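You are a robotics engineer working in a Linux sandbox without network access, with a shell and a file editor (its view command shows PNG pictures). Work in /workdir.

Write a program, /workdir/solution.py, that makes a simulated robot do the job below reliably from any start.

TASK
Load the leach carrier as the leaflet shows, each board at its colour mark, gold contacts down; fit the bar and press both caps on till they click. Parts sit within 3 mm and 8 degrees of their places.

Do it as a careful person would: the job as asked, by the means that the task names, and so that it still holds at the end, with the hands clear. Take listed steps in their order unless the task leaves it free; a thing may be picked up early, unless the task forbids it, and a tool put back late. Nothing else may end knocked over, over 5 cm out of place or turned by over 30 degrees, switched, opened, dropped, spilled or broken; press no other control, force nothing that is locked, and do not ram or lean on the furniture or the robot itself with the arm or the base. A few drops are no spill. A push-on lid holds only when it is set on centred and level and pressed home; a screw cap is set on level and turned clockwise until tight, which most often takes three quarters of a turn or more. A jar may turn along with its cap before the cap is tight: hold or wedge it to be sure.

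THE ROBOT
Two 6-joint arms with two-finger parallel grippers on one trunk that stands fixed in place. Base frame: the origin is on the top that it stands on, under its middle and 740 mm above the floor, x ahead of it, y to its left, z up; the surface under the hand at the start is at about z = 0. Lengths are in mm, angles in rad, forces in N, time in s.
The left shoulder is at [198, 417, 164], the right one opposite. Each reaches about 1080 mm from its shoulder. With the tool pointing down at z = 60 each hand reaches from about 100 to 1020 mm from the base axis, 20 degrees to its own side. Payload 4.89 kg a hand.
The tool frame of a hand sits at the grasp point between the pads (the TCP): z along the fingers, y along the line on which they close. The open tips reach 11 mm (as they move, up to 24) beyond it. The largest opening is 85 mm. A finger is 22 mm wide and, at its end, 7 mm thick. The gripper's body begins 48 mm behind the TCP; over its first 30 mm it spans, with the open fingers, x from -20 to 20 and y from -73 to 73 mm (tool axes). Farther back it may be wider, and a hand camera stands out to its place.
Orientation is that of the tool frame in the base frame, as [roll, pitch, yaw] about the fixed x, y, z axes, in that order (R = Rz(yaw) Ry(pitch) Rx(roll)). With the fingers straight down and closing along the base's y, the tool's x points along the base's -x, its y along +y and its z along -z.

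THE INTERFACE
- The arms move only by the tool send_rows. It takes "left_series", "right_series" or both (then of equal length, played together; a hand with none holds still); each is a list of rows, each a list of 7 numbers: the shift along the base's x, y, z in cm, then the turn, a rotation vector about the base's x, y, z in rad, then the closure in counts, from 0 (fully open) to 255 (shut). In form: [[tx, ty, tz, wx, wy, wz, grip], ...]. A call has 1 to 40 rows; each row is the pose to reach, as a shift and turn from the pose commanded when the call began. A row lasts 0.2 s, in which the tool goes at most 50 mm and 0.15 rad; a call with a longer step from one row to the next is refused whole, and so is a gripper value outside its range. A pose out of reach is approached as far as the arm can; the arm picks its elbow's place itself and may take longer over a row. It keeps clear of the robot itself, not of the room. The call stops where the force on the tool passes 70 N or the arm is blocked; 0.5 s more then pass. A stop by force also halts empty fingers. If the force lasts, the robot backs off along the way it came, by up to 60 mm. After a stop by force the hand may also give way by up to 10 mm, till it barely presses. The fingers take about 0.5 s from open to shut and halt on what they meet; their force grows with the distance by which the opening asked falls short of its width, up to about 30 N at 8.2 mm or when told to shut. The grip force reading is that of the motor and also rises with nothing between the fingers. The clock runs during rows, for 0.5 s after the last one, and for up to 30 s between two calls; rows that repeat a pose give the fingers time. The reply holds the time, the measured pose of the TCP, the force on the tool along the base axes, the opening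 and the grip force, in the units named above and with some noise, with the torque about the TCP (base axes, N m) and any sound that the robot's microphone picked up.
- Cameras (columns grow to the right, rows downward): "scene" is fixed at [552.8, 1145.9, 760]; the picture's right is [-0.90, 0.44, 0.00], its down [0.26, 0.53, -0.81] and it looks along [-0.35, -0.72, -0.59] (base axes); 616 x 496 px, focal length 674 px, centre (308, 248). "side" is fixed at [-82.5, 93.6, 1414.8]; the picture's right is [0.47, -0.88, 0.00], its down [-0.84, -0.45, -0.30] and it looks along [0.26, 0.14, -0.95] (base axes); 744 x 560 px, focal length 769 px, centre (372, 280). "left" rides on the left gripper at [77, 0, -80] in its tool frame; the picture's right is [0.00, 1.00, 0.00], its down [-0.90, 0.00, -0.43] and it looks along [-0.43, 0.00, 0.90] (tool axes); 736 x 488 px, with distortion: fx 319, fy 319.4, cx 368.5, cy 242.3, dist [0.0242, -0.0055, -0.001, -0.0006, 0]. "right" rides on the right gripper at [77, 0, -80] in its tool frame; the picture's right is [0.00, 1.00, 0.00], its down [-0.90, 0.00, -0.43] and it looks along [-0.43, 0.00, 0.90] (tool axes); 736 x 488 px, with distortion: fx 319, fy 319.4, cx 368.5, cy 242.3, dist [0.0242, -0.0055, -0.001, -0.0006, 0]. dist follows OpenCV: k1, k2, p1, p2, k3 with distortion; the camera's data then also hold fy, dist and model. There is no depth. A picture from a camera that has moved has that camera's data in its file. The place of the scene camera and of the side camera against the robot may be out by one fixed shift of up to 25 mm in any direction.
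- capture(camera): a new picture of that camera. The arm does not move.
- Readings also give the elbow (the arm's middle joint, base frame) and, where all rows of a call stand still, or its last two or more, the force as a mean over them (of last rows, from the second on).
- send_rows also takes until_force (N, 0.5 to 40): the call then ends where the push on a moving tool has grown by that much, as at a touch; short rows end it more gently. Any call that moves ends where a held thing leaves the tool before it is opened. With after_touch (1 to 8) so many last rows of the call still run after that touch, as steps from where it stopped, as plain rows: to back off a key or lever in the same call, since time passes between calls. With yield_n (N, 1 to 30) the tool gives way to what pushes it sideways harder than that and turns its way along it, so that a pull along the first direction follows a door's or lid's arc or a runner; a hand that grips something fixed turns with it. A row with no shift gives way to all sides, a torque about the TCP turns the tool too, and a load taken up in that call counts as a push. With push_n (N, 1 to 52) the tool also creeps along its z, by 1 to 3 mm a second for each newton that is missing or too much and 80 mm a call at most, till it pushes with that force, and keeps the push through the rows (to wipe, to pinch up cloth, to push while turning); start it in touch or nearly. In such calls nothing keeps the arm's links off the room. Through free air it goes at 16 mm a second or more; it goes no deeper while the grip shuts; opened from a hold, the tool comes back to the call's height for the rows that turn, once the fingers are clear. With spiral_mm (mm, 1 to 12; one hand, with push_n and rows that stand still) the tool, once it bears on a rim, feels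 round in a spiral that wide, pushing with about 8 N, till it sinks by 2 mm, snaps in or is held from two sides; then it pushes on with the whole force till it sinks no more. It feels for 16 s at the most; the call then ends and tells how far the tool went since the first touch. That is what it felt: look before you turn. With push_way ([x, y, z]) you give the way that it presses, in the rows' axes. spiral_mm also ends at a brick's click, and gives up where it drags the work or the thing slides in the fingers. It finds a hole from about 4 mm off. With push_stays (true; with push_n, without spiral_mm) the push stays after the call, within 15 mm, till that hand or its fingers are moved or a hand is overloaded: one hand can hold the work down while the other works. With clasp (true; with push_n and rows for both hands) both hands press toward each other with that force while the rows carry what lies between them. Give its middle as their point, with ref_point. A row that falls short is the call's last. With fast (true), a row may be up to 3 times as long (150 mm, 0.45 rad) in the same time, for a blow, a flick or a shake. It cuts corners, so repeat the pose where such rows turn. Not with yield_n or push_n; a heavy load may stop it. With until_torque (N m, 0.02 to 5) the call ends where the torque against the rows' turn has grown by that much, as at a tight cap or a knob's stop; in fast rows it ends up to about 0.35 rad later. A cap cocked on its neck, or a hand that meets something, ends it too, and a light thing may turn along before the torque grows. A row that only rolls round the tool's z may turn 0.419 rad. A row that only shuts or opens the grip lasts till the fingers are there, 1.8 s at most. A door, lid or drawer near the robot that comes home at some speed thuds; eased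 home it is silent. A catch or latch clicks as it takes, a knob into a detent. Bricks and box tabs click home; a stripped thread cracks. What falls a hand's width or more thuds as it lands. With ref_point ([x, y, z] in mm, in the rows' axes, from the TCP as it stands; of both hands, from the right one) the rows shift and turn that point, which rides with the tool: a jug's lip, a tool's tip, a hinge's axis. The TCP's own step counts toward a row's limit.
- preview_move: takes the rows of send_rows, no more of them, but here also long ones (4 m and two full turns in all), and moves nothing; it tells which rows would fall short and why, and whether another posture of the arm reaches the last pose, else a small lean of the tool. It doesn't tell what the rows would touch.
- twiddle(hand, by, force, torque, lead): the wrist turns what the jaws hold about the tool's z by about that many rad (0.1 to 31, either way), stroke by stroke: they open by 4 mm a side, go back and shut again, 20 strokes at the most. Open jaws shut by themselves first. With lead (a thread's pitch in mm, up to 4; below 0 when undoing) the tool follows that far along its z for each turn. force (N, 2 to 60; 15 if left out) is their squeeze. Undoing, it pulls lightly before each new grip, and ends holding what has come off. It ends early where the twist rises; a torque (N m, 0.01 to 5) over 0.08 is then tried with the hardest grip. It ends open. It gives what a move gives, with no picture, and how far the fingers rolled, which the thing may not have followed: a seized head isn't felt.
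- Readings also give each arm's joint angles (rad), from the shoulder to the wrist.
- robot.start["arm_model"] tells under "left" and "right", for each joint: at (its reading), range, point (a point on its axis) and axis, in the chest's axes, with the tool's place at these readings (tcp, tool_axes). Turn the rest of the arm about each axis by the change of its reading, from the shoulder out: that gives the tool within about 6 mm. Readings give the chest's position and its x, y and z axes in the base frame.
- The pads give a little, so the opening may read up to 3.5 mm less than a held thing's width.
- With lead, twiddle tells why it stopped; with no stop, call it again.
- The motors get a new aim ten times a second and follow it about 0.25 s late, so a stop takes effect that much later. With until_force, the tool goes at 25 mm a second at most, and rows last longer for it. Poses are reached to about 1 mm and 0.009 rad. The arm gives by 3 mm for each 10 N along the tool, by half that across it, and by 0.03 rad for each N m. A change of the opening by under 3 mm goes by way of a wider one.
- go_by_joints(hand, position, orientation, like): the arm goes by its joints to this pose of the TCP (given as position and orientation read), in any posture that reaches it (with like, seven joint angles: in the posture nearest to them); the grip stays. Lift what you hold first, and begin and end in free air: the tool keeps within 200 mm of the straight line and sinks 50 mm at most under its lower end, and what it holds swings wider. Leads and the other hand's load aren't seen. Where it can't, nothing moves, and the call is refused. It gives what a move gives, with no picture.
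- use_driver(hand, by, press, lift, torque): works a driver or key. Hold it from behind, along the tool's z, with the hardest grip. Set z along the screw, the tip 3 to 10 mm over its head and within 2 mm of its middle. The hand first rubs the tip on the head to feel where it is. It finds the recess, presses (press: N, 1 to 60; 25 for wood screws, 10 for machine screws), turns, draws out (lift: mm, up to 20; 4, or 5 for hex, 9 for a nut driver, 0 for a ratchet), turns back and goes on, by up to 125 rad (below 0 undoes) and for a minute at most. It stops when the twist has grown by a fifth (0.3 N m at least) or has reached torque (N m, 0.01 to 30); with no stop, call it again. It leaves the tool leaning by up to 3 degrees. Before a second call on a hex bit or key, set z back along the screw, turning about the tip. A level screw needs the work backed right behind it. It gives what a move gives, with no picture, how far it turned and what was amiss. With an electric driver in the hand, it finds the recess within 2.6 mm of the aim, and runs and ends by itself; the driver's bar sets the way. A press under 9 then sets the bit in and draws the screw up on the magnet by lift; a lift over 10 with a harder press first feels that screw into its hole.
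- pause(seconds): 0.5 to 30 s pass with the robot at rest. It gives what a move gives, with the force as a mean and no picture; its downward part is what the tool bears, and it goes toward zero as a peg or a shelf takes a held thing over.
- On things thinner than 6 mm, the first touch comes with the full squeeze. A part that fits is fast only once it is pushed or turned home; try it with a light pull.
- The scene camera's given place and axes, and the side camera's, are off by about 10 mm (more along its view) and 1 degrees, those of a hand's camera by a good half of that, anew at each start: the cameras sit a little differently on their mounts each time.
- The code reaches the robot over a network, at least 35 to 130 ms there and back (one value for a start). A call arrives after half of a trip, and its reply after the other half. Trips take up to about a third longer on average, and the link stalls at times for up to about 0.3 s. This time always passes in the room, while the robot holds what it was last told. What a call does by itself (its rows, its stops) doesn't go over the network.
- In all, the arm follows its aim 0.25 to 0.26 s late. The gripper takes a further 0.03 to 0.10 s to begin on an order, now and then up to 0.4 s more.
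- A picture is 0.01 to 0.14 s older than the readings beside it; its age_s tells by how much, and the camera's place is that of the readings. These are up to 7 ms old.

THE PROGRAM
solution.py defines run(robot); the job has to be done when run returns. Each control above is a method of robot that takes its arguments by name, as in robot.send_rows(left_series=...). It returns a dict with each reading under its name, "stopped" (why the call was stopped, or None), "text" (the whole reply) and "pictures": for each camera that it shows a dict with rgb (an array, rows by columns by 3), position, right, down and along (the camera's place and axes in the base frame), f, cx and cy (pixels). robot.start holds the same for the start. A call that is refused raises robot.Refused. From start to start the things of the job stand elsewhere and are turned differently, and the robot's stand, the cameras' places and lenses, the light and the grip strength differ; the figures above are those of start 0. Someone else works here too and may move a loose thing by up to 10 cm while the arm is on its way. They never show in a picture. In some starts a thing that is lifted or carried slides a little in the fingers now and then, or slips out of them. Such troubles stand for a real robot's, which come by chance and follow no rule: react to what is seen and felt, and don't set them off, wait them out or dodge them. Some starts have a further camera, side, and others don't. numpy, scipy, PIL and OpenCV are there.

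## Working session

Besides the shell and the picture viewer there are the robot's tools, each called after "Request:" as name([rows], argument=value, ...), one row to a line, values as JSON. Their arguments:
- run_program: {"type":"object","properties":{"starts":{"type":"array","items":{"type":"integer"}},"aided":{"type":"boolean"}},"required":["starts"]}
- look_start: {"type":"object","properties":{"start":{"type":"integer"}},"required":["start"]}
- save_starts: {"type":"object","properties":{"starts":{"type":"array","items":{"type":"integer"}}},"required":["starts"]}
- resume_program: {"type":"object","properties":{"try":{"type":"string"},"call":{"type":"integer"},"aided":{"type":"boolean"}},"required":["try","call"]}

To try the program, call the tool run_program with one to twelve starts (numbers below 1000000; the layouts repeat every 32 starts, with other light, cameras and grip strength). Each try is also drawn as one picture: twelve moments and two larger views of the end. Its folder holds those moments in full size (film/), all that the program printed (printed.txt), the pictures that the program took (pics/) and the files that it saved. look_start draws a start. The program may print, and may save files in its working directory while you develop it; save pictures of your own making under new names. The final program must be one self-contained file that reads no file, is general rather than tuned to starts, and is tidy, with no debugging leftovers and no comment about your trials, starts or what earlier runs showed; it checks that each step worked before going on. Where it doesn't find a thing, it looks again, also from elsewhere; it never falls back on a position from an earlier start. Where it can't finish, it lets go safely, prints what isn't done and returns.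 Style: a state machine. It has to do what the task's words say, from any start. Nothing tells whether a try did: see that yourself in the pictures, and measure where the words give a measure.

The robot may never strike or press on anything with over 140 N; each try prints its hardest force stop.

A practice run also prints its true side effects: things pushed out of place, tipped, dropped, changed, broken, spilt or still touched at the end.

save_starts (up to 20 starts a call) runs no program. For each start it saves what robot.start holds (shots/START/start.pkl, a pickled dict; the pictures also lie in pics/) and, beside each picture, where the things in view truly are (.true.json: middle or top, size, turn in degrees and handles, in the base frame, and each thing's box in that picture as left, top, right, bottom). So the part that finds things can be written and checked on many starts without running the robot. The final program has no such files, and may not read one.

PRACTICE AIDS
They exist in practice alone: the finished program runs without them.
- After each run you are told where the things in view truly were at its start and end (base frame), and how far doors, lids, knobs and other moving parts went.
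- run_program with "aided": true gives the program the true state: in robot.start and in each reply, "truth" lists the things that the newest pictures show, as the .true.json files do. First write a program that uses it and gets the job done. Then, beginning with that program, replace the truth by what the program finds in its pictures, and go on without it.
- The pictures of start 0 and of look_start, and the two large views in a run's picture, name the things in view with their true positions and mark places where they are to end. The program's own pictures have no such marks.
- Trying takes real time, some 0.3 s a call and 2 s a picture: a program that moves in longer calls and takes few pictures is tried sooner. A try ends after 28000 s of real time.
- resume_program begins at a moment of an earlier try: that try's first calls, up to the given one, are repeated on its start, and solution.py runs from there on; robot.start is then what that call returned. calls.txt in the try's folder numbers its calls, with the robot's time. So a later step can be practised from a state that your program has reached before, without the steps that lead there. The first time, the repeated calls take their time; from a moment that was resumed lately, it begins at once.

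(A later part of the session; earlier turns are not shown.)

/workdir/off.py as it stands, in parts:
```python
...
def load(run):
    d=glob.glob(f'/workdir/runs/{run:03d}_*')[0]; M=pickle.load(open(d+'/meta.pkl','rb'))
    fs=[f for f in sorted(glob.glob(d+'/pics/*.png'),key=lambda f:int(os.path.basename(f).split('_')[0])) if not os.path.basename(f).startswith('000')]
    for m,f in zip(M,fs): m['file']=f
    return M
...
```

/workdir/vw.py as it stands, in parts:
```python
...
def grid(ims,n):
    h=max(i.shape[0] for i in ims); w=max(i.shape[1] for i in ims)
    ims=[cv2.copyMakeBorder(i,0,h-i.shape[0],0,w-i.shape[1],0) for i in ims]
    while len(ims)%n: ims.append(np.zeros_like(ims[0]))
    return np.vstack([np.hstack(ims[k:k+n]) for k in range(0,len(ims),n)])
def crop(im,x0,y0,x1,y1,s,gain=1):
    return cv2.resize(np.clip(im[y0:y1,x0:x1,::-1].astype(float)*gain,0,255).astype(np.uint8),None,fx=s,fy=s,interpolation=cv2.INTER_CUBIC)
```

```bash
cd /workdir && cat src/p3_parts.py src/p4_hand.py
```

```text
# ---------------------------------------------------------------------------------------------
# Boards and racks

def chroma(rgb):
    return np.ptp(rgb, axis=-1)


def tints(rgb):
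    """How strongly each value has each board colour; zero on the carrier, the racks and the bench."""
    red, green, blue = np.moveaxis(rgb, -1, 0)
    excess = {"yellow": np.minimum(red, 1.6 * green - 0.3 * red) - 2 * blue, "green": green - 1.2 * np.maximum(red, blue),
              "blue": blue - 1.25 * np.maximum(red, green), "red": red - 1.9 * np.maximum(green, blue)}
    return {colour: np.maximum(value, 0.0) for colour, value in excess.items()}


def trace_top_edge(view, frame, length, reach, in_rack=True):
    """Finds a board's top edge near the frame: a tinted line, lighter than the face below it and,
    in a rack, lighter or more tinted than what lies behind it.

    Gives the share of the line that is plain to see (None if it is hidden) and the y at which it seems
    to pass either end.
    """
    places, ys = np.linspace(-0.9, 0.9, 24), np.arange(-reach - 5, reach + 5, 0.2)
    points = apply(frame, lattice(places * length / 2, ys, [0.0])).reshape(len(places), len(ys), 3)
    rgb, seen = view.sample(points), view.shows(points)
    level = np.where(seen, rgb.max(2), np.nan)
    side = 1 if apply(inverse(frame), view.eye)[1] < 0 else -1
    rise, fall = (np.nan_to_num(level - np.roll(level, s * 7, 1)) for s in (side, -side))
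    plain = (rise > 6 + 0.12 * level) & (chroma(rgb) > 3 + 0.1 * level)
    if in_rack:
        plain &= (fall > 0.25 * level) | (chroma(rgb) - np.roll(chroma(rgb), -side * 8, 1) > 9)
    merit = np.where(plain, np.sqrt(np.maximum(rise + 0.5 * np.maximum(fall, 0), 0)), 0)
    middles, slopes = np.meshgrid(np.arange(-reach, reach + 0.1, 0.2), np.arange(-0.6 * reach, 0.6 * reach + 0.1, 0.2))
    lines = middles.reshape(-1, 1) + slopes.reshape(-1, 1) * places
    rows, columns = np.arange(len(places)), np.clip(np.round((lines - ys[0]) / 0.2).astype(int), 0, len(ys) - 1)
    best = np.argmax(merit[rows, columns].sum(1) - 0.5 * np.abs(slopes.ravel()))
    visible = seen[rows, columns[best]]
    share = plain[rows, columns[best]][visible].mean() if visible.sum() >= 6 else None
    return share, middles.flat[best] + slopes.flat[best] * np.array([-1.0, 1.0])


def shows_board(view, berth, reach=3.0):
    """Whether a board's top edge runs along the berth; None if the view can't tell."""
    share, _ = trace_top_edge(view, berth.frame, berth.length, reach)
    return None if share is None else share > 0.6


def standing_board(view, berth):
    """The frame of the board in a rack's berth, from its top edge and the end under the camera; or None."""
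    share, ends = trace_top_edge(view, berth.frame, berth.length, 5.0)
    trace_log("top edge", share, np.round(ends, 1))  #DBG
    if share is None or share < 0.45:
        return None
    frame = berth.frame @ pose(y=ends.mean(), yaw=(ends[1] - ends[0]) / berth.length)
    side = np.sign(apply(inverse(frame), view.eye)[0])
    xs = np.arange(-16.0, 12.0, 0.25)
    points = apply(frame, lattice(side * (berth.length / 2 + xs), [-0.4, 0.0, 0.4], [0.0])).reshape(len(xs), 3, 3)
    if not view.shows(points, 2.0).all():
        return frame
    rgb = view.sample(points)
    level = np.convolve((chroma(rgb) * rgb.max(2)).max(1), np.ones(5) / 5, "same")
    gone = (level < 0.3 * np.median(level[:20])) & (np.arange(len(xs)) > 20)
    trace_log("top end", xs[np.argmax(gone)], gone.any())  #DBG
    return frame @ pose(x=side * xs[np.argmax(gone)]) if gone.any() and abs(xs[np.argmax(gone)]) < 8 else None


def rack_matches(view, rack):
    """Whether boards stand in the slots where they should, and in none beside them."""
    for x in Tray(rack.frame, rack.slots + 2).slot_xs:
        expected = [berth for berth in rack.berths if berth.filled and berth.x == x]
        shares = [trace_top_edge(view, b.frame, b.length, 3.0)[0] for b in expected or [Berth(rack, x, 0.0, "green")]]
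        shares = [share for share in shares if share is not None]
        if shares and (max(shares) < 0.25 if expected else max(shares) > 0.8):
            trace_log("mismatch", x, shares)  #DBG
            return False
    return True


def spot_racks(view, carrier):
    """Rough middles of the dark, colourful boxes on the bench."""
    top = TopView(view, TRAY_TOP + 8, step=3.0)
    top.valid &= ~carrier.covers(top.points, 5.0)
    colourful = (sum(tints(top.rgb).values()) > 4) & top.valid
    allowed = cv2.blur(colourful.astype(np.float32), (30, 30)) > 0.03
    middles = []
    for _ in range(3):
        score, frame = top.best_box(top.darkness(), (2.7 * RACK_PITCH, TRAY_HALF_WIDTH), allowed)
        trace_log("rack?", round(score, 2), np.round(frame[:2, 3]))  #DBG
        if score > 0.6:
            middles.append(frame[:3, 3])
        allowed &= ~Tray(frame, 6).covers(top.points, 45.0)
    return middles


def spot_boards(view, rack, point, radius):
    """The frame within radius of the point at which the rack's boards match the light lines best."""
    half = 105
    top = TopView(view, BOARD_TOP, around(point, radius + half), 1.0)
    level = top.rgb.max(2)
    thin = cv2.morphologyEx(level, cv2.MORPH_TOPHAT, np.ones((4, 4), np.uint8))
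    lines = (np.clip((thin - 6) / 25, 0, 1) * (chroma(top.rgb) > 3 + 0.08 * level) * top.valid).astype(np.float32)

    def attempt(yaw):
        pattern = np.zeros((2 * half, 2 * half), np.uint8)
        for berth in (b for b in rack.berths if b.filled):
            ends = apply(pose(half, half, 0, yaw), [(berth.x, berth.y + s * berth.length / 2, 0) for s in (-1, 1)])
            cv2.line(pattern, *(tuple(int(round(16 * v)) for v in end[1::-1]) for end in ends), 255, 1, cv2.LINE_AA, 4)
        pattern = (pattern / max(pattern.sum(), 1)).astype(np.float32)
        pattern = 4 * cv2.GaussianBlur(pattern, (0, 0), 1.0) - 4 * cv2.GaussianBlur(pattern, (0, 0), 6.0)
        _, score, _, (column, row) = cv2.minMaxLoc(cv2.matchTemplate(lines, pattern, cv2.TM_CCORR))
        return score, yaw, pose(*top.points[row + half, column + half, :2], 0.0, yaw)

    rough = max((attempt(heading(rack.frame) + turn) for turn in np.radians(np.arange(-90, 90, 2.0))), key=lambda r: r[0])
    score, _, frame = max((attempt(rough[1] + turn) for turn in np.radians([-1, -0.5, 0, 0.5, 1])), key=lambda r: r[0])
    trace_log("lines", round(score, 2), np.round(frame[:2, 3], 1), round(np.degrees(heading(frame)), 1))  #DBG
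    return frame if score > 0.25 else None


def full_rack(frame, slots):
    rack = Tray(frame, slots)
    rack.berths = [Berth(rack, x, 0.0, "green", filled=True) for x in rack.slot_xs]
    return rack


def identify_rack(view, middle):
    """The rack near this point, seen from above, with as many slots as it shows boards; or None."""
    frame = spot_boards(view, full_rack(np.eye(4), 5), middle, 40)
    if frame is None:
        return None
    longer = full_rack(frame, 9)
    xs = [berth.x for berth in longer.berths if shows_board(view, berth)]
    trace_log("rack slots", xs, [round(trace_top_edge(view, b.frame, 133, 3)[0] or -1, 2) for b in longer.berths])  #DBG
    if len(xs) < 3:
        return None
    return full_rack(frame @ pose(x=(xs[0] + xs[-1]) / 2), round((xs[-1] - xs[0]) / RACK_PITCH) + 1)


def read_face(view, frame, length):
    """A standing board's colour and whether black chips break it up on the side in view; or None."""
    xs, zs = np.arange(-length / 2 + 3, length / 2 - 3), np.arange(-16.0, -4.0)
    points = apply(frame, lattice(xs, [0.0], zs)).reshape(len(xs), len(zs), 3)
    points = points[view.shows(points).all(1)]
    if len(points) < 0.4 * len(xs):
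        return None
    values = tints(view.sample(points))
    colour = max(values, key=lambda c: values[c].mean())
    along = values[colour][:, 2:9].mean(1)
    evenness = np.percentile(along, 25) / max(np.percentile(along, 90), 1e-3)
    trace_log("face", {c[0]: round(float(v.mean()), 1) for c, v in values.items()}, round(evenness, 2))  #DBG
    if values[colour].mean() < 0.6 * sum(v.mean() for v in values.values()) + 0.3:
        return None
    return colour, evenness < 0.45


def read_rack(view, rack):
    """The berths of a full rack that is seen from one end, or None if some board is not plain to see."""
    eye = apply(inverse(rack.frame), view.eye)
    berths = []
    for slot in rack.berths:
        face = read_face(view, slot.frame, slot.length)
        if face is None:
            return None
        colour, chips_in_view = face
        for berth in berths_of(rack, slot.x, colour):
            berth.chips, berth.filled = (1 if (eye[0] > slot.x) == chips_in_view else -1), True
            berths.append(berth)
    return berths


def locate_top_edge(views, frame, length):
    """The y and z of a board's top edge at both ends, in the frame, from views on either side; or None."""
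    equations, ends = [], []
    for view in views:
        share, seen = trace_top_edge(view, frame, length, 6.0, in_rack=False)
        eye = apply(inverse(frame), view.eye)
        trace_log("edge", share, np.round(seen, 1), np.round(eye))  #DBG
        if share is not None and share > 0.6:
            equations.append((1.0, (seen.mean() - eye[1]) / eye[2]))
            ends.append(seen)
    if len(ends) < 2 or np.ptp(np.array(equations)[:, 1]) < 0.3:
        return None
    return np.linalg.lstsq(np.array(equations), np.array(ends), rcond=None)[0]


def held_board_shift(view, frame, length):
    """How far a held board's lower edge is from the frame in x and y, read at the end under the camera
    against a plain ground; or None."""
    eye = apply(inverse(frame), view.eye)
    side = np.sign(eye[0])
    z = -BOARD_HEIGHT if abs(eye[0]) > length / 2 else 0.0
    xs, ys = length / 2 + np.arange(-24.0, 24.0, 0.1), np.arange(-5.0, 5.05, 0.1)
    points = apply(frame, lattice(side * xs, ys, [z])).reshape(len(xs), len(ys), 3)
    seen = view.shows(points, 3.0).all(1)
    if seen.sum() < 100:
        return None
    xs, level = xs[seen], np.log(np.maximum(view.sample(points[seen])[..., 2], 0) + 12)
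    darkness = np.minimum(level[:, :-44], level[:, 44:]) - level[:, 22:-22]
    profile = np.convolve(darkness.max(1), np.ones(5) / 5, "same")
    ends = [k for k in range(25, len(xs) - 40) if profile[k] > 0.2 and profile[k + 1:k + 40].max() <= 0.2
            and np.median(profile[k - 25:k]) > 0.3]
    if not ends:
        return None
    last = ends[0]
    while profile[last] < 0.45 * np.median(profile[ends[0] - 20:ends[0] - 5]):
        last -= 1
    across = np.maximum(darkness[last - 20:last - 3].mean(0) - 0.15, 0)
    return np.array([side * (xs[last] - length / 2), np.sum(across * ys[22:-22]) / max(across.sum(), 1e-6)])


# ---------------------------------------------------------------------------------------------
# The hands

SAFE_HEIGHT = 115.0
PARK = {"left": tool_pose(150, 180, 640, -0.8), "right": tool_pose(350, -470, 380, 0.0)}
OPEN_GROUND = {"left": (410.0, 340.0), "right": (370.0, -60.0)}
TOO_STRAINED = 12.0
ROWS_PER_CALL = 22


class Dropped(Trouble):
    """A held thing left the fingers."""


def viewpoint(target, yaw, height, lean):
    """The tool pose whose camera, facing along yaw, looks at the target from this height."""
    tool = tool_pose(0, 0, 0, yaw, CAMERA_LEAN - lean)
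    back = height * np.tan(lean)
    eye = np.asarray(target, float) + (-back * np.cos(yaw), -back * np.sin(yaw), height)
    return shifted(tool, eye - (tool @ CAMERA_ON_TOOL)[:3, 3])


def leaflet_overlap(tool):
    """How far the gripper or its camera reaches into the room where the leaflet leans."""
    hull = apply(tool, [(x, y, z) for x, ys, z in ((-20, 75, -48), (20, 75, -48), (100, 25, -65)) for y in (-ys, ys)])
    return max(0.0, np.max(hull[:, 0] - 0.5 * hull[:, 2]) - 480.0)


class Hand:
    """One arm. Every move is reckoned from the measured pose, so that servo errors don't add up."""

    def __init__(self, robot, name):
        self.robot, self.name = robot, name
        self.handedness = 1 if name == "left" else -1
        self.lens = robot.start["pictures"][name]
        self.mount, self.gains = None, 1.0
        self.grip = 0
        self.holding = False
        self._note(robot.start)

    def _note(self, reply):
        roll, pitch, yaw = reply[self.name + "_orientation"]
        self.tool = pose(*reply[self.name + "_position"], yaw, pitch, roll)
        self.gap = reply[self.name + "_finger_gap"]
        self.joints = reply[self.name + "_joint angles"]

    @property
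    def parked(self):
        return np.linalg.norm(self.tool[:3, 3] - PARK[self.name][:3, 3]) < 15

    def camera_at(self, tool, gap=None):
        return Camera(self.lens, tool, self.gap if gap is None else gap, self.mount)

    def look(self):
        return View(self.robot.capture(camera=self.name)["pictures"][self.name], self.gap, self.mount, self.gains)

    # Judging poses

    def _wrist(self, tool):
        """The wrist's distance from the arm's axis, its height, and the yaw that leaves it unwound."""
        wrist = apply(tool, (0, 0, -WRIST_LENGTH))
        dx, dy = wrist[:2] - ARM_BASE[self.name]
        radius = max(np.hypot(dx, dy), WRIST_OFFSET + 1)
        return radius, wrist[2], np.arctan2(dy, dx) + self.handedness * np.arcsin(WRIST_OFFSET / radius)

    def strain(self, tool):
        """Zero for an easy pose, more as it nears the limits of the arm or the robot's own body."""
        radius, height, neutral = self._wrist(tool)
        stretch = np.hypot(np.sqrt(radius ** 2 - WRIST_OFFSET ** 2) - 100, height - SHOULDER_HEIGHT)
        winding = abs(wrap(heading(tool) - neutral))
        strain = max(0, 250 - radius) / 6 + max(0, stretch - 780) / 5 + max(0, winding - 2.7) * 40 + 0.1 * winding
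        for point in apply(tool, [(0, 0, 0), (90, 0, -80)]):
            for spot, room in ((ARM_BASE["left"], 170), (ARM_BASE["right"], 170), (MAST, 130)):
                strain += max(0, room - distance(point, spot)) / 15
        return strain

    def _rows(self, poses):
        rows, last = [], np.zeros(3)
        for target in poses:
            turn = turn_between(self.tool, target)
            other_way = turn - 2 * np.pi * unit(turn)
            last = other_way if np.linalg.norm(other_way - last) < np.linalg.norm(turn - last) else turn
            rows.append([*map(float, (target[:3, 3] - self.tool[:3, 3]) / 10), *map(float, last), self.grip])
        return {self.name + "_series": rows}

    def _path(self, stops, step, turn_step, unwind):
        """Poses along straight lines through the stops. With unwind, turns respect the wrist's range."""
        path, start = [], self.tool
        by_joints = self.handedness * (self.joints[6] - self.joints[0])
        start_yaw = by_joints + wrap(heading(start) - by_joints)
        for end in stops:
            anchor = self._wrist(end)[2] if unwind else start_yaw
            end_yaw = anchor + wrap(heading(end) - anchor)
            upright = pose(yaw=-start_yaw) @ start
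            lean = turn_between(upright, pose(yaw=-end_yaw) @ end)
            shift = end[:3, 3] - start[:3, 3]
            count = int(max(np.linalg.norm(shift) / step,
                            (abs(end_yaw - start_yaw) + np.linalg.norm(lean)) / turn_step)) + 1
            for share in np.arange(1, count + 1) / count:
                between = pose(yaw=start_yaw + share * (end_yaw - start_yaw)) @ twist([*share * lean, 0, 0, 0]) @ upright
                between[:3, 3] = start[:3, 3] + share * shift
                path.append(between)
            start, start_yaw = end, end_yaw
        return path

    def can_pass(self, stops, unwind=False):
        try:
            reply = self.robot.preview_move(**self._rows(self._path(stops, 150.0, 0.7, unwind)))
        except self.robot.Refused:
            return False
        return "fall short" not in reply["text"]

    def route(self, target):
        """Stops that lead to the target above everything on the bench, or None."""
        rise, fall = (raised(p, max(0.0, SAFE_HEIGHT - p[2, 3])) for p in (self.tool, target))
        middle = tool_pose(*OPEN_GROUND[self.name], max(rise[2, 3], fall[2, 3], 200.0), -0.4 * self.handedness)
        for detour in ([], [middle]):
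            if self.can_pass([rise, *detour, fall, target], unwind=True):
                return [rise, *detour, fall, target]
        return None

    # Moving

    def _send(self, poses, **options):
        reply = self.robot.send_rows(**self._rows(poses), **options)
        self._note(reply)
        if self.holding and (self.gap < 0.7 or "left the" in (reply["stopped"] or "")):
            self.holding = False
            raise Dropped("a part slipped out of the fingers")
        if reply["stopped"] and not options:
            raise Trouble(f"the {self.name} arm was stopped: {reply['stopped']}")
        return reply

    def move(self, *stops, unwind=False):
        path = self._path(stops, 42.0, 0.13, unwind) + [stops[-1]]
        for first in range(0, len(path), ROWS_PER_CALL):
            self._send(path[first:first + ROWS_PER_CALL])
        if np.linalg.norm(self.tool[:3, 3] - stops[-1][:3, 3]) > 10:
            raise Trouble(f"the {self.name} arm fell short")

    def rise(self, height=SAFE_HEIGHT):
        if self.tool[2, 3] < height - 12:
            self.move(raised(self.tool, height - self.tool[2, 3]))

    def try_travel(self, target):
        stops = self.route(target)
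        if stops:
            self.rise()
            self.move(*stops[1:], unwind=True)
        return bool(stops)

    def travel(self, target):
        if not self.try_travel(target):
            raise Trouble(f"the {self.name} arm finds no way")

    def settle(self, target, point=(0.0, 0.0, 0.0), tolerance=0.5):
        """Brings a point that rides with the tool to where the target pose has it."""
        for _ in range(6):
            error = apply(self.tool, point) - apply(target, point)
            if np.linalg.norm(error * (1, 1, 0.5)) < tolerance and np.linalg.norm(turn_between(self.tool, target)) < 0.008:
                break
            self.move(target)
        trace_log("settled", _, np.round(apply(self.tool, point) - apply(target, point), 2), np.round(turn_between(self.tool, target) * 1000, 1))  #DBG

    def feel_down(self, depth, force, step=2.0):
        """Lowers the tool by depth or until the force has grown by that much. Gives the reply."""
        end = raised(self.tool, -depth)
        return self._send(self._path([end], max(step, depth / 35), 1.0, False), until_force=force)

    def set_gap(self, gap):
        self.grip = int(round(255 * (1 - gap / FULL_GAP)))
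        self.holding = False
        self._send([self.tool] * 3)

    def grasp(self, least, most):
        """Shuts the fingers and tells whether what they hold is of the expected thickness."""
        self.set_gap(0.0)
        self.holding = least < self.gap < most
        return self.holding
```

```bash
cd /workdir && cat src/p5_job.py; echo ------; cat dev_tail.py; echo -----; cat build.py off.py show.py vw.py e1.py e2.py
```

```text
# ---------------------------------------------------------------------------------------------
# Choosing a grasp

GRIP_DEPTH = 12.0
PICK_GAP = 8.0
RELEASE_GAP = 6.0
HOVER = 60.0


@dataclass
class Transfer:
    """One board's way from a berth to another. grasp is the tool's pose in the board's frame."""
    hand: Hand
    source: Berth
    target: Berth
    grasp: np.ndarray
    held: np.ndarray = None


def board_grasps(length):
    """Tool poses in a board's frame, each with a cost."""
    offsets = (0.0, 15.0) if length < 100 else (0.0, 30.0, 48.0, -12.0)
    for yaw, offset, tilt in itertools.product((0.0, np.pi), offsets, (0.0, 0.2, -0.2, 0.35, -0.35)):
        tips = pose(yaw=yaw) @ tool_pose(-offset, 0.0, -GRIP_DEPTH, 0.0, tilt)
        yield abs(offset) / 50 + 6 * abs(tilt), tips @ pose(z=-tip_reach(0.0))


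def clears_posts(tool, tray):
    fingers = apply(inverse(tray.frame) @ tool, [(0, 0, 10), (0, 0, -10)])
    return not tray.is_carrier or np.all((np.abs(fingers[:, 0]) < 90) | (np.abs(fingers[:, 1]) > 27))


def rank_transfers(hand, sources, targets):
    """The hand's ways to bring one of these boards to one of these berths, the easiest first."""
    ranked = []
    for cost, grasp in board_grasps(sources[0].length):
        strains = {berth: hand.strain(berth.frame @ grasp) + leaflet_overlap(berth.frame @ grasp) / 3
                   for berth in sources + targets if clears_posts(berth.frame @ grasp, berth.tray)}
        for source, target in itertools.product(sources, targets):
            if target in strains and max(strains[source], strains[target]) < TOO_STRAINED:
                ranked.append((cost + strains[source] + strains[target], Transfer(hand, source, target, grasp)))
    return sorted(ranked, key=lambda entry: entry[0])


# ---------------------------------------------------------------------------------------------
# The state machine

class State(Enum):
    SURVEY = auto()
    CALIBRATE = auto()
    READ_RACKS = auto()
    CHOOSE_BOARD = auto()
    PICK_BOARD = auto()
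    INSERT_BOARD = auto()
    CHECK_BOARD = auto()
    PICK_BAR = auto()
    WITHDRAW = auto()
    END = auto()


class Job:
    def __init__(self, robot):
        self.hands = [Hand(robot, "left"), Hand(robot, "right")]
        self.hand = self.hands[0]
        self.carrier = new_carrier(np.eye(4))
        self.racks = []
        self.transfer = None

    # Looking about

    def use(self, hand):
        """Puts this hand to work and the other out of its way."""
        for other in self.hands:
            if other is not hand and not other.parked:
                other.travel(PARK[other.name])
        self.hand = hand

    def views(self, poses, hands=None, most=4):
        """Pictures from the easiest of these tool poses, by the hand at work first."""
        for hand in hands or sorted(self.hands, key=lambda h: h is not self.hand):
            costs = [hand.strain(tool) + leaflet_overlap(tool) / 3 + 0.05 * k for k, tool in enumerate(poses)]
            for k in np.argsort(costs)[:most]:
                if costs[k] < TOO_STRAINED:
                    self.use(hand)
                    if hand.try_travel(poses[k]):
                        hand.set_gap(FULL_GAP) if hand.grip and not hand.holding else None
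                        yield hand.look()

    def overviews(self):
        """Pictures of the whole bench, each from another place."""
        left = self.hands[0]
        yield from self.views([PARK["left"]], [left])
        for spot, yaw in (((330, 300, 0), -1.0), ((330, -60, 0), 0.8), ((300, 120, 0), 0.0)):
            yield from itertools.islice(self.views([viewpoint(spot, yaw + turn, 520, 0.2) for turn in (0, 0.5, -0.5)]), 1)

    def views_over(self, point, height):
        """Pictures from straight above a point."""
        turns = np.radians([0, 40, -40, 80, -80, 120, -120, 160, -160])
        return self.views([viewpoint(point, yaw, height, 0.1) for yaw in turns], most=3)

    def relocate(self, tray):
        """Finds a tray again that is not where it was."""
        for view in self.views_over(tray.centre, 290 if tray.is_carrier else 230):
            if tray.is_carrier:
                rough = spot_carrier(view, tray, tray.centre, 120)
                frame = None if rough is None else fit_carrier(view, tray, rough, 8.0)
            else:
                frame = spot_boards(view, tray, tray.centre, 120)
            if frame is not None:
                tray.frame = frame
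                return
        raise Trouble("a tray is lost from sight")

    # The states

    def survey(self):
        for view in self.overviews():
            frame = spot_carrier(view, self.carrier, BENCH_MIDDLE, 230)
            if frame is not None:
                self.carrier.frame = frame
                return State.CALIBRATE
        raise Trouble("the carrier is nowhere to be seen")

    def calibrate(self):
        carrier, evidence = self.carrier, 0.0
        for hand in sorted(self.hands, key=lambda h: h is not self.hand):
            views = []
            for quarter, (aside, height, lean) in enumerate(2 * [(100, 300, 0.15), (0, 175, 0.6)]):
                yaw = heading(carrier.frame) + quarter * np.pi / 2
                poses = [viewpoint(apply(carrier.frame @ pose(yaw=quarter * np.pi / 2), (0, share * aside, TRAY_TOP)),
                                   yaw + turn, height + more, lean + leaning)
                         for share in (1, 0)
                         for more, leaning in ((0, 0), (20, 0.25), (50, -0.3)) for turn in (0, 0.3, -0.3)]
                views += itertools.islice(self.views(poses, [hand]), 1)
            result = calibrate(views, carrier)
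            if result is None:
                raise Trouble(f"the {hand.name} camera could not be calibrated")
            hand.mount, carrier.frame = result
            hand.gains = white_balance(views, carrier)
            evidence += sum(mark_evidence(view, carrier) for view in views)
            trace_log("marks", evidence)  #DBG
        if abs(evidence) < 0.5:
            raise Trouble("the carrier's colour marks cannot be read")
        if evidence < 0:
            carrier.frame = carrier.frame @ HALF_TURN
        return State.READ_RACKS

    def read_racks(self):
        for overview in self.overviews():
            for middle in spot_racks(overview, self.carrier):
                if not any(rack.covers(middle, 20.0) for rack in self.racks):
                    self.add_rack(middle)
            if all(len(self.boards(colour)) >= len(self.gaps(colour)) for colour in LOADING_ORDER):
                return State.CHOOSE_BOARD
        raise Trouble("not all boards were found")

    def add_rack(self, middle):
        rack = next(filter(None, (identify_rack(view, middle) for view in self.views_over(middle, 190))), None)
        if rack is None:
            return
        poses = [viewpoint(rack.centre + (0, 0, BOARD_TOP), heading(rack.frame) + turn, 200, lean)
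                 for lean in (0.55, 0.7) for turn in (0, np.pi, 0.4, -0.4, np.pi + 0.4, np.pi - 0.4)]
        for view in self.views(poses):
            berths = read_rack(view, rack)
            if berths:
                rack.berths = berths
                trace_log("RACK", np.round(rack.centre, 1), round(np.degrees(heading(rack.frame)), 1), [(b.colour[0], b.chips, b.filled) for b in rack.berths])  #DBG
                self.racks.append(rack)
                return

    def boards(self, colour):
        return [berth for rack in self.racks for berth in rack.berths if berth.filled and berth.colour == colour]

    def gaps(self, colour):
        return [berth for berth in self.carrier.berths if not berth.filled and berth.colour == colour]

    def plan(self, sources, targets):
        """The easiest transfer that a hand can really make, or None."""
        rankings = [rank_transfers(hand, sources, targets) for hand in self.hands]
        rankings = sorted(filter(None, rankings), key=lambda r: r[0][0] + 1.5 * (r[0][1].hand is not self.hand))
        for ranking in rankings:
            self.use(ranking[0][1].hand)
            verdicts = {}
            for cost, transfer in ranking:
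                for berth in (transfer.source, transfer.target):
                    key = berth, transfer.grasp.tobytes()
                    if key not in verdicts and len(verdicts) < 30:
                        verdicts[key] = bool(self.hand.route(raised(berth.frame @ transfer.grasp, -2.0)))
                    if not verdicts.get(key):
                        break
                else:
                    trace_log("PLAN", transfer.hand.name, transfer.source.colour, np.round(transfer.source.frame[:2, 3]), "->", transfer.target.x, transfer.target.y, "cost", round(cost, 1), "grasp", np.round(transfer.grasp[:3, 3]), np.round(transfer.grasp[0, 2], 2))  #DBG
                    return transfer
        return None

    def choose_board(self):
        colour = next((colour for colour in LOADING_ORDER if self.gaps(colour)), None)
        if colour is None:
            return State.PICK_BAR
        # The board that is farthest from the right arm has the fewest berths to choose from.
        source = max(self.boards(colour), key=lambda b: distance(b.frame[:3, 3], ARM_BASE["right"]))
        self.transfer = self.plan([source], self.gaps(colour))
        if self.transfer is None:
            raise Trouble(f"no hand can bring a {colour} board to the carrier")
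        return State.PICK_BOARD

    def pick_board(self):
        hand, source, grasp = self.hand, self.transfer.source, self.transfer.grasp
        hand.travel(raised(source.frame @ grasp, HOVER))
        hand.set_gap(PICK_GAP)
        view = hand.look()
        board = standing_board(view, source)
        if board is None or not rack_matches(view, source.tray):
            self.relocate(source.tray)
            return State.CHOOSE_BOARD
        hand.settle(raised(board @ grasp, GRIP_DEPTH + 5), (0, 0, 24), 0.8)
        stopped = hand.feel_down(hand.tool[2, 3] - (board @ grasp)[2, 3], 6.0)["stopped"]
        if stopped or not hand.grasp(0.8, 4.5):
            raise Trouble("the fingers missed a board")
        source.filled = False
        along, _, height = apply(inverse(hand.tool @ inverse(grasp)), board[:3, 3])
        self.transfer.held = inverse(grasp) @ pose(along, 0.0, height)
        hand.rise()
        return State.INSERT_BOARD

    def insert_board(self):
        hand, transfer = self.hand, self.transfer
        target = transfer.target
        # Over a rib, the board's end stands out against the plain carrier.
        side = -np.sign(target.x or 1.0) * CARRIER_PITCH / 2
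        hand.travel(shifted(target.frame @ inverse(transfer.held), side * target.tray.frame[:3, 0] + (0, 0, HOVER - 5)))
        view = hand.look()
        frame = fit_carrier(view, target.tray, target.tray.frame)
        if frame is None:
            self.relocate(target.tray)
            return State.INSERT_BOARD
        target.tray.frame = frame
        shift = held_board_shift(view, view.tool @ transfer.held, target.length)
        trace_log("end shift", shift)  #DBG
        if shift is not None:
            transfer.held = transfer.held @ pose(shift[0])
        seat = target.frame @ inverse(transfer.held)
        bottom = apply(transfer.held, (0, 0, -BOARD_HEIGHT))
        hand.move(raised(seat, HOVER - 10))
        hand.move(raised(seat, 16.0))
        if 'probe' in globals(): probe(self, hand, target, seat, bottom)  #DBG
        for nudge in (0.0, 1.3, -1.3, 2.6, -2.6):
            hand.settle(shifted(seat, nudge * target.frame[:3, 0] + (0, 0, 11.0)), bottom)
            hand.feel_down(hand.tool[2, 3] - seat[2, 3] + 1.5, 3.0, 1.5)
            height = hand.tool[2, 3] - seat[2, 3]
            trace_log("INSERT", nudge, "height", round(height, 1), np.round(apply(inverse(target.frame) @ hand.tool, bottom), 2))  #DBG
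            if height < 3.0:
                break
        hand.set_gap(RELEASE_GAP)
        target.filled = True
        hand.move(raised(hand.tool, HOVER - 10))
        return State.CHECK_BOARD

    def check_board(self):
        hand, target = self.hand, self.transfer.target
        start, views, edge = hand.tool, [], None
        poses = [shifted(start, y * target.frame[:3, 1]) for y in (65, -65)]
        for tool in poses + [start]:
            if edge is None and not leaflet_overlap(tool) and hand.can_pass([tool]):
                hand.move(tool)
                views.append(hand.look())
                edge = locate_top_edge(views, target.frame, target.length)
        trace_log("CHECK", None if edge is None else np.round(edge, 1).tolist())  #DBG
        return State.CHOOSE_BOARD

    def pick_bar(self):
        return State.WITHDRAW

    def withdraw(self):
        self.hand.travel(PARK[self.hand.name])
        return State.END


def run(robot):
    job, state = Job(robot), State.SURVEY
    while state is not State.END:
        checkpoint(job, state)  #DBG
        state = getattr(job, state.name.lower())()
------


# ---- dev only ----
import time as _time, pickle as _pickle, traceback as _tb, sys as _sys
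np.set_printoptions(precision=3, suppress=True, linewidth=200, legacy='1.25')
_log = open('log.txt', 'w')
_D = dict(clock=0.0, truth={}, n=0, meta=[], t0=_time.time())
def trace_log(*a): print('%7.1f' % _D['clock'], *a, file=_log, flush=True)
class _Proxy:
    def __init__(s, r):
        s._r = r; s.start = r.start; s.Refused = r.Refused
    def __getattr__(s, name):
        f = getattr(s._r, name)
        def call(**kw):
            _D['n'] += 1
            try: r = f(**kw)
            except s.Refused as e:
                trace_log('#%d' % _D['n'], name, 'REFUSED', str(e)[:200]); raise
            _D['clock'] = r.get('clock', _D['clock'])
            if name == 'capture':
                pic = r['pictures'][kw['camera']]
                fr = _sys._getframe(1); names = []; hand = fr.f_locals.get('self')
                while fr and len(names) < 4: names.append(fr.f_code.co_name); fr = fr.f_back
                k = len(_D['meta'])
                _D['meta'].append(dict(k=k, call=_D['n'], by=names, hand=kw['camera'], gap=getattr(hand, 'gap', 85), mount=getattr(hand, 'mount', None), gains=getattr(hand, 'gains', 1.0), truth=r.get('truth'), pic={a: b for a, b in pic.items() if a != 'rgb'}))
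                _pickle.dump(_D['meta'], open('meta.pkl', 'wb'))
                _D['truth'] = r.get('truth')
                trace_log('#%d' % _D['n'], 'PIC', k, kw['camera'], names[1:3])
            elif name == 'preview_move':
                if 'fall short' in r['text']: trace_log('#%d' % _D['n'], 'preview', r['text'][:170])
            else:
                h = 'left' if 'left_series' in kw else 'right'
                extra = [l for l in r['text'].split('\n') if not l.startswith(('left', 'right', 'chest', 'clock', 'stopped in'))]
                trace_log('#%d' % _D['n'], ' mv', h[0], len(kw.get(h + '_series', [])), r[h + '_position'], 'F', r[h + '_force'], r[h + '_ft_torque'], 'gap', r[h + '_finger_gap'], {k: v for k, v in kw.items() if 'series' not in k} or '', (r['stopped'] or '')[:110], extra or '')
            return r
        return call
def _mk(name): return globals()[name].__new__(globals()[name])
class _P(_pickle.Pickler):
    def persistent_id(s, o):
        if isinstance(o, _Proxy): return ('robot',)
        if isinstance(o, type) and globals().get(o.__name__) is o and o.__module__ == __name__: return ('cls', o.__name__)
        if isinstance(o, State): return ('state', o.name)
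        if isinstance(o, dict) and 'rgb' in o: return ('pic',)
        return None
class _U(_pickle.Unpickler):
    def persistent_load(s, k):
        return {'robot': lambda: _D['robot'], 'cls': lambda: globals()[k[1]], 'state': lambda: State[k[1]], 'pic': lambda: None}[k[0]]()
def checkpoint(job, state):
    trace_log('==', state.name, 'after call', _D['n'])
    _D.setdefault('ck', {})
    import io
    f = io.BytesIO(); _P(f).dump((job, state)); _D['ck'][_D['n']] = f.getvalue()
    _pickle.dump(_D['ck'], open('ck.pkl', 'wb'))
def restore(robot, path, call):
    import io
    _D['robot'] = robot; _D['n'] = call
    job, state = _U(io.BytesIO(_pickle.load(open(path, 'rb'))[call])).load()
    for h in job.hands:
        h.lens = dict(f=319.0, fy=319.4, cx=368.5, cy=242.3, dist=[0.0242, -0.0055, -0.001, -0.0006, 0], rgb=np.zeros((488, 736, 3)))
        h._note(robot.start)
    return job, state
_run = run
def run(robot):
    try: _run(_Proxy(robot))
    except Exception:
        print(_tb.format_exc()[-900:]); trace_log(_tb.format_exc())
    print('calls', _D['n'], 'pics', len(_D['meta']), 'real %.0f' % (_time.time() - _D['t0']))
-----
import glob,sys,re
s=''.join(open(f).read() for f in sorted(glob.glob('/workdir/src/p*.py')))
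if 'final' in sys.argv:
    s=''.join(l for l in s.splitlines(True) if not l.rstrip().endswith('#DBG'))
    assert 'trace_log' not in s and 'checkpoint' not in s
else:
    s+=open('/workdir/dev_tail.py').read()
    for a in sys.argv[1:]: s+='\n'+open(a).read()
compile(s,'solution.py','exec')
open('/workdir/solution.py','w').write(s); print(len(s.splitlines()),'lines')
import glob,pickle,json,time,sys,os,re
from PIL import Image
def trace_log(*a): print('   ',*a)
for f in sorted(glob.glob('/workdir/src/p*.py')): exec(compile(open(f).read(),f,'exec'))
from vw import grid,crop
np.set_printoptions(precision=3,suppress=True,linewidth=170,legacy='1.25')
def load(run):
    d=glob.glob(f'/workdir/runs/{run:03d}_*')[0]; M=pickle.load(open(d+'/meta.pkl','rb'))
    fs=[f for f in sorted(glob.glob(d+'/pics/*.png'),key=lambda f:int(os.path.basename(f).split('_')[0])) if not os.path.basename(f).startswith('000')]
    for m,f in zip(M,fs): m['file']=f
    return M
def view_of(m,mount='own'):
    p=dict(m['pic']); p['rgb']=np.array(Image.open(m['file']).convert('RGB'))
    return View(p,m['gap'],m['mount'] if isinstance(mount,str) else mount,m.get('gains',1.0))
exec(open('off.py').read())
M=load(int(sys.argv[1])); ks=[int(a) for a in sys.argv[2].split(',')]; sc=float(sys.argv[3]) if len(sys.argv)>3 else .55
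ims=[cv2.putText(cv2.resize(cv2.imread(M[k]['file']),None,fx=sc,fy=sc,interpolation=cv2.INTER_AREA),str(k),(5,20),0,.7,(0,255,0),2) for k in ks]
cv2.imwrite('v/a.png',grid(ims,min(len(ks),int(1300/736/sc) or 1)))
import pickle,cv2,numpy as np,sys
def grid(ims,n):
    h=max(i.shape[0] for i in ims); w=max(i.shape[1] for i in ims)
    ims=[cv2.copyMakeBorder(i,0,h-i.shape[0],0,w-i.shape[1],0) for i in ims]
    while len(ims)%n: ims.append(np.zeros_like(ims[0]))
    return np.vstack([np.hstack(ims[k:k+n]) for k in range(0,len(ims),n)])
def crop(im,x0,y0,x1,y1,s,gain=1):
    return cv2.resize(np.clip(im[y0:y1,x0:x1,::-1].astype(float)*gain,0,255).astype(np.uint8),None,fx=s,fy=s,interpolation=cv2.INTER_CUBIC)
LOADING_ORDER=("blue","yellow","green","red")
_n=[0]
def probe(job,h,t,seat,bottom):
    def rel(): return np.round(apply(inverse(t.frame)@h.tool,bottom)+(0,0,30),2), np.round(turn_between(seat,h.tool)@t.frame[:3,:3]*1000,1)
    for opt in (dict(yield_n=1,until_force=5),dict(until_force=8),dict(yield_n=1,until_force=9)):
      trace_log('P',opt)
      for x,y in [(0,0),(0,.8),(0,-.8),(0,1.6),(.6,-.3),(-.6,.3)]+([(2,0)] if opt['until_force']==9 else []):
        h.settle(shifted(seat,t.frame[:3,:3]@(x,y,11.5)),bottom,0.45)
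        a=rel()[0]
        r=h._send(h._path([raised(h.tool,-a[2]-1.5)],1.0,1,False),**opt)
        F=np.array(r[h.name+'_force'])@t.frame[:3,:3]; T=np.array(r[h.name+'_ft_torque'])@t.frame[:3,:3]
        trace_log('P',x,y,'from',a,'to',*rel(),F.round(1),T.round(2),(r['stopped'] or '')[:20])
        h.move(raised(h.tool,13-rel()[0][2]))
      v=h.look(); trace_log('P truth',[(q['centre'],q['tilt']) for q in _D['truth'] if 'carrier' in q['name'] or q['centre'][2]>29]); fit_carrier(v,job.carrier,job.carrier.frame)
    _n[0]+=1
    if _n[0]==2: raise SystemError
    job.carrier.berths=[b for b in job.carrier.berths if b.colour not in('blue','yellow')]
def _run(robot):
    h=Hand(robot,'right'); r=robot._r
    T=tool_pose(330,100,100,0.3); h.move(T); h.move(T)
    for name,opt in (('plain',{}),('yield',dict(yield_n=30)),('until',dict(until_force=30))):
      for ax in (0,2):
        p0=h.tool[:3,3].copy(); j0=np.array(h.joints); R0=h.tool.copy()
        d=np.zeros(3); d[ax]=0.03 if ax==0 else -0.1
        for k in range(12):
            q=r.send_rows(right_series=[[*d,0,0,0,0]],**opt); h._note(q)
            trace_log(name,ax,k,np.round(h.tool[:3,3]-p0-d*10*(k+1),1),np.round(turn_between(R0,h.tool)*1000),np.round((np.array(h.joints)-j0)*1000).astype(int))
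```

View /workdir/start0/pics/000_scene.png

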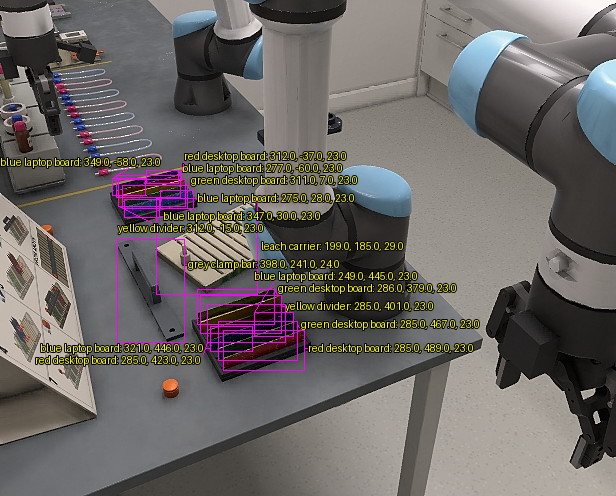

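```bash
cd /workdir && grep -E "plain|yield|until" runs/016_start1/log.txt | grep -v " mv " | cut -c9-120 | head -80; grep -c . runs/012_start1/log.txt; grep -E "settled" runs/012_start1/log.txt | cut -c9-100 | head -30; grep -n "spot" runs/012_start1/log.txt | head -20
```

```text
plain 0 0 [-0.3  0.  -0.1] [0. 0. 0.] [0 0 0 0 0 0 0]
plain 0 1 [-0.7  0.  -1.1] [0. 0. 0.] [0 2 0 2 4 0 0]
plain 0 2 [ 0.  -0.9 -1.2] [0. 0. 0.] [-2  0  0  4  4  0 -3]
plain 0 3 [-0.3 -0.9 -1.2] [0. 0. 0.] [-2  0  0  4  4  0 -3]
plain 0 4 [-0.6 -0.9 -1.2] [0. 0. 0.] [-2  0  0  4  4  0 -3]
plain 0 5 [-0.9 -0.9 -1.2] [0. 0. 0.] [-2  0  0  4  4  0 -3]
plain 0 6 [-0.3 -0.7 -1. ] [0. 0. 0.] [-2  4  0  0  2  0 -3]
plain 0 7 [-0.6 -0.7 -1. ] [0. 0. 0.] [-2  2  0  0  2  0 -3]
plain 0 8 [-0.9 -0.7 -1. ] [0. 0. 0.] [-2  2  0  0  2  0 -3]
plain 0 9 [-0.1 -0.8 -1.2] [0. 0. 0.] [-4  4  0  0  2  0 -5]
plain 0 10 [-0.4 -0.7 -1.2] [0. 0. 0.] [-4  4  0  0  2  0 -5]
plain 0 11 [-0.7 -0.7 -1.2] [0. 0. 0.] [-4  4  0  0  2  0 -5]
plain 2 0 [ 0.8  0.1 -0.2] [0. 0. 0.] [-1  1  0  0  3  0  0]
plain 2 1 [ 0.7  0.9 -0.5] [0. 0. 0.] [ 0  5  0 -1  5  0  0]
plain 2 2 [ 0.7  1.  -0.3] [0. 0. 0.] [0 7 0 0 9 0 0]
plain 2 3 [ 0.6  1.1 -0.6] [0. 0. 0.] [ 0  8  0  0 10  0  0]
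plain 2 4 [ 0.5  1.  -0.7] [0. 0. 0.] [ 0 10  0  2 12  0  0]
plain 2 5 [ 0.3  0.  -0.5] [0. 0. 0.] [-1  8  0  6 16  0  0]
plain 2 6 [ 0.3 -0.1 -0.7] [0. 0. 0.] [-1 10  0  7 19  0  0]
plain 2 7 [ 0.5  0.  -0.3] [0. 0. 0.] [-1 12  0  7 21  0  0]
plain 2 8 [ 0.4  0.  -0.8] [0. 0. 0.] [-1 14  0  9 24  0  0]
plain 2 9 [ 0.4 -0.1 -0.6] [0. 0. 0.] [-1 15  0 11 26  0  0]
plain 2 10 [ 0.4 -0.1 -0.7] [0. 0. 0.] [ 0 17  0 11 30  0  0]
plain 2 11 [ 0.5  0.1 -0.9] [0. 0. 0.] [ 0 19  0 13 31  0  0]
yield 0 0 [-0.3  0.   0.2] [0. 0. 0.] [0 0 0 0 0 0 0]
yield 0 1 [-0.6  0.   0.1] [0. 0. 0.] [0 0 0 0 0 0 0]
yield 0 2 [-0.  -0.1  0.1] [0. 0. 0.] [-1  0  0 -2  0  0 -2]
yield 0 3 [-0.4 -0.1  0.1] [0. 0. 0.] [-1  0  0 -2  0  0 -2]
yield 0 4 [-0.7 -0.1  0.1] [0. 0. 0.] [-1  0  0 -2  0  0 -2]
yield 0 5 [-0.  -0.5  0. ] [0. 0. 0.] [-3  0  0 -2  0  0 -3]
yield 0 6 [-0.3 -0.5  0. ] [0. 0. 0.] [-3  0  0 -2  0  0 -3]
yield 0 7 [-0.6 -0.5  0. ] [0. 0. 0.] [-3  0  0 -2  0  0 -3]
yield 0 8 [ 0.2 -0.6 -0.1] [0. 0. 0.] [-5  2  0 -4  0  0 -5]
yield 0 9 [-0.1 -0.5 -0.1] [0. 0. 0.] [-5  2  0 -4  0  0 -5]
yield 0 10 [-0.5 -0.5 -0.1] [0. 0. 0.] [-5  2  0 -4  0  0 -5]
yield 0 11 [-0.7 -0.5 -0.1] [0. 0. 0.] [-5  2  0 -4  0  0 -5]
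yield 2 0 [ 0.6 -0.1  0.4] [0. 0. 0.] [0 1 0 0 2 0 0]
yield 2 1 [0.6 0.  0.6] [0. 0. 0.] [0 1 0 2 4 0 0]
yield 2 2 [ 0.2 -0.1  0.5] [0. 0. 0.] [0 3 0 2 6 0 0]
yield 2 3 [0.2 0.  0.6] [0. 0. 0.] [0 5 0 4 9 0 0]
yield 2 4 [0.3 0.2 0.4] [0. 0. 0.] [ 0  6  0  5 11  0  0]
yield 2 5 [0.3 0.1 0.5] [0. 0. 0.] [ 0  8  0  5 14  0  0]
yield 2 6 [0.4 0.1 0.3] [0. 0. 0.] [ 0 10  0  7 16  0  0]
yield 2 7 [0.2 0.  0.3] [0. 0. 0.] [ 0 12  0  7 20  0  0]
yield 2 8 [0.  0.1 0.2] [0. 0. 0.] [ 0 12  0  9 21  0  0]
yield 2 9 [0.1 0.  0. ] [0. 0. 0.] [ 0 13  0 11 23  0  0]
yield 2 10 [ 0.1 -0.1  0.2] [0. 0. 0.] [ 0 15  0 11 27  0  0]
yield 2 11 [0.1 0.  0.1] [0. 0. 0.] [ 0 17  0 12 30  0  0]
until 0 0 [-0.3  0.   0. ] [0. 0. 0.] [ 0  0  0  0 -2  0  0]
until 0 1 [0.4 0.1 0.2] [0. 0. 0.] [-2  0  0 -1 -2  0 -2]
until 0 2 [0.1 0.1 0.2] [0. 0. 0.] [-2  0  0 -1 -2  0 -2]
until 0 3 [-0.2  0.1  0.2] [0. 0. 0.] [-2  0  0 -1 -2  0 -2]
until 0 4 [ 0.4 -0.2 -0.1] [0. 0. 0.] [-3  2  0 -1 -2  0 -2]
until 0 5 [-0.  -0.2 -0.1] [0. 0. 0.] [-3  2  0 -1 -2  0 -2]
until 0 6 [-0.3 -0.2 -0.1] [0. 0. 0.] [-3  2  0 -1 -2  0 -2]
until 0 7 [-0.   0.3 -0.1] [0. 0. 0.] [-3  3  0 -5 -2  0 -2]
until 0 8 [-0.   0.3  0.2] [0. 0. 0.] [-3  3  0 -5 -2  0 -2]
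until 0 9 [0.7 0.1 0. ] [0. 0. 0.] [-5  3  0 -5 -3  0 -4]
until 0 10 [ 1.3 -0.2  0. ] [0. 0. 0.] [-7  3  0 -7 -3  0 -5]
until 0 11 [ 0.9 -0.2  0. ] [0. 0. 0.] [-7  3  0 -7 -3  0 -5]
until 2 0 [0.  0.2 0. ] [0. 0. 0.] [0 2 0 2 3 0 0]
until 2 1 [0.1 0.2 1.1] [0. 0. 0.] [0 2 0 2 3 0 0]
until 2 2 [-1.   0.5  0.7] [0. 0. 0.] [2 4 0 4 7 0 1]
until 2 3 [-0.3  0.5  0.2] [0. 0. 0.] [ 2  7  0  4 10  0  0]
until 2 4 [-0.5  0.4  0. ] [0. 0. 0.] [ 2  9  0  6 12  0  0]
until 2 5 [-0.5  0.4 -0.1] [0. 0. 0.] [ 2 11  0  6 15  0  0]
until 2 6 [-0.6 -0.5  0.3] [0. 0. 0.] [ 0  9  0 11 19  0  0]
until 2 7 [-0.7 -0.6 -0.3] [0. 0. 0.] [ 0 13  0 11 20  0  0]
until 2 8 [-0.4  0.3  0.9] [0. 0. 0.] [ 2 14  0  7 20  0  0]
until 2 9 [-0.5  0.5  0.5] [0. 0. 0.] [ 2 14  0  9 22  0  0]
until 2 10 [-0.5  0.3  0.6] [0. 0. 0.] [ 2 16  0 11 26  0  0]
until 2 11 [-0.8  0.3  0.6] [0. 0. 0.] [ 2 18  0 11 27  0  0]
873
settled 2 [-0.3  -0.27 -0.2 ] [1.5 6.  4.9]
settled 1 [ 0.31 -0.22 -0.6 ] [ 0.6  0.  -0.7]
settled 1 [ 0.54 -0.28 -0.5 ] [ 1.6 -0.3  5.2]
settled 2 [ 0.05  0.22 -0.6 ] [-1.6 -0.  -0.2]
settled 3 [0.63 0.33 0.3 ] [-1.6 -0.  -6.4]
settled 1 [ 0.21  0.17 -0.21] [-5.5 -5.1  1.3]
settled 3 [ 0.06  0.1  -0.01] [ 1.6 -4.   0.3]
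settled 5 [0.13 0.49 0.79] [-6.6 -2.1  2.3]
settled 5 [ 0.5   0.02 -0.81] [ 1.6 -3.   2.3]
settled 3 [ 0.04  0.07 -0.39] [3.6 3.  2.3]
settled 2 [ 0.02  0.15 -0.7 ] [ 1.6  0.  -3.4]
settled 2 [ 0.27 -0.2   0.2 ] [-1.5 -5.  -4. ]
settled 2 [ 0.29  0.11 -0.31] [-3.6 -0.   0. ]
settled 5 [-0.91 -0.23  0.19] [-3.6 -0.   0. ]
settled 5 [0.59 0.22 0.09] [-3.6 -0.   0. ]
settled 4 [-0.28  0.25 -0.1 ] [-3.5 -4.   0. ]
settled 3 [0.43 0.38 0.5 ] [ 5.5 -1.   0.3]
settled 3 [-0.1  -0.29  0.64] [ 6.6 -1.9  1.7]
settled 4 [ 0.4  -0.1  -0.26] [-1.6 -2.   0.7]
settled 4 [-0.53  0.5   0.5 ] [-1.7  5.   1.6]
settled 5 [ 0.14 -0.5   0.49] [-1.5 -5.  -2.3]
settled 1 [-0.36 -0.08 -0.41] [-1.5 -5.  -2.3]
settled 4 [0.01 0.24 0.  ] [-0.5  4.  -2.3]
settled 2 [-0.23  0.05  0.6 ] [ 0.5  3.  -2.3]
settled 2 [ 0.04  0.37 -0.31] [-1.5 -5.  -2.3]
settled 5 [ 0.4  -0.25  0.09] [ 0.7 -3.   5.5]
settled 1 [ 0.3  -0.14  0.18] [ 1.5  1.  -0.8]
settled 5 [ 0.1   0.32 -0.12] [1.6 1.  7.2]
settled 3 [-0.2  -0.16 -0.42] [ 1.5  1.  -0.8]
settled 5 [ 0.32 -0.51 -0.41] [ 1.6 -1.  -0.8]
5:    7.5 spot 1.62 [328.  132.5] -88.5
16:   29.7 spot 1.04 [334.8 137.9] -82.5
17:   29.7 spot 1.32 [329.4 134. ] -88.5
18:   29.7 spot 1.33 [323.3 133.4] -82.5
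19:   29.7 spot 1.28 [323.5 130.9] -88.5
31:   52.2 spot 1.36 [334.5 141.2] -85.5
32:   52.2 spot 1.31 [323.1 140.7] -90.0
33:   52.2 spot 1.38 [317.8 124.9] -85.5
34:   52.2 spot 1.19 [337.9 140.9] -88.5
```

```bash
cd /workdir && python3 -c "
import json
T=json.load(open('truths.json'))
k=list(T)[0] if isinstance(T,dict) else 0
print(type(T), len(T))
t=T[k]
print(t if not isinstance(t,list) else t[:2])
" | cut -c1-900; python3 - <<'E'
import pickle,cv2,numpy as np
from vw import grid
S=pickle.load(open('/workdir/runs/005_start1/shots.pkl','rb'))
print(type(S[17]), S[17].keys() if isinstance(S[17],dict) else len(S[17]))
E
```

```text
<class 'dict'> 32
[{'name': 'leach carrier', 'centre': [199.0, 185.0, 29.0], 'size': [285.0, 150.0, 58.0], 'yaw': -162.0, 'tilt': 0, 'foot_top_z': [0.0, 58.0]}, {'name': 'green desktop board', 'centre': [285.0, 467.0, 23.0], 'size': [133.0, 2.0, 30.0], 'yaw': 1.0, 'tilt': 0, 'foot_top_z': [8.0, 38.0], 'box': [-9, 197, 31, 274]}]
<class 'dict'> dict_keys(['tag', 'hand', 'pic', 'st', 'truth', 'text'])
```

```bash
cd /workdir && cat > t2.py <<'E'
exec(open('off.py').read())
M=load(12)
ks=[m['k'] for m in M if m['by'][1]=='insert_board']
print(ks)
ims=[]
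for k in ks:
    im=np.array(Image.open(M[k]['file']).convert('RGB'))
    ims.append(cv2.putText(crop(im,328,40,408,330,1.6),str(k),(2,15),0,.6,(0,255,0),2))
cv2.imwrite('v/a.png',grid(ims,7))
E
python3 t2.py
```

```text
[15, 19, 23, 27, 31, 35, 39, 43, 47, 51, 55, 59, 63, 67]
```

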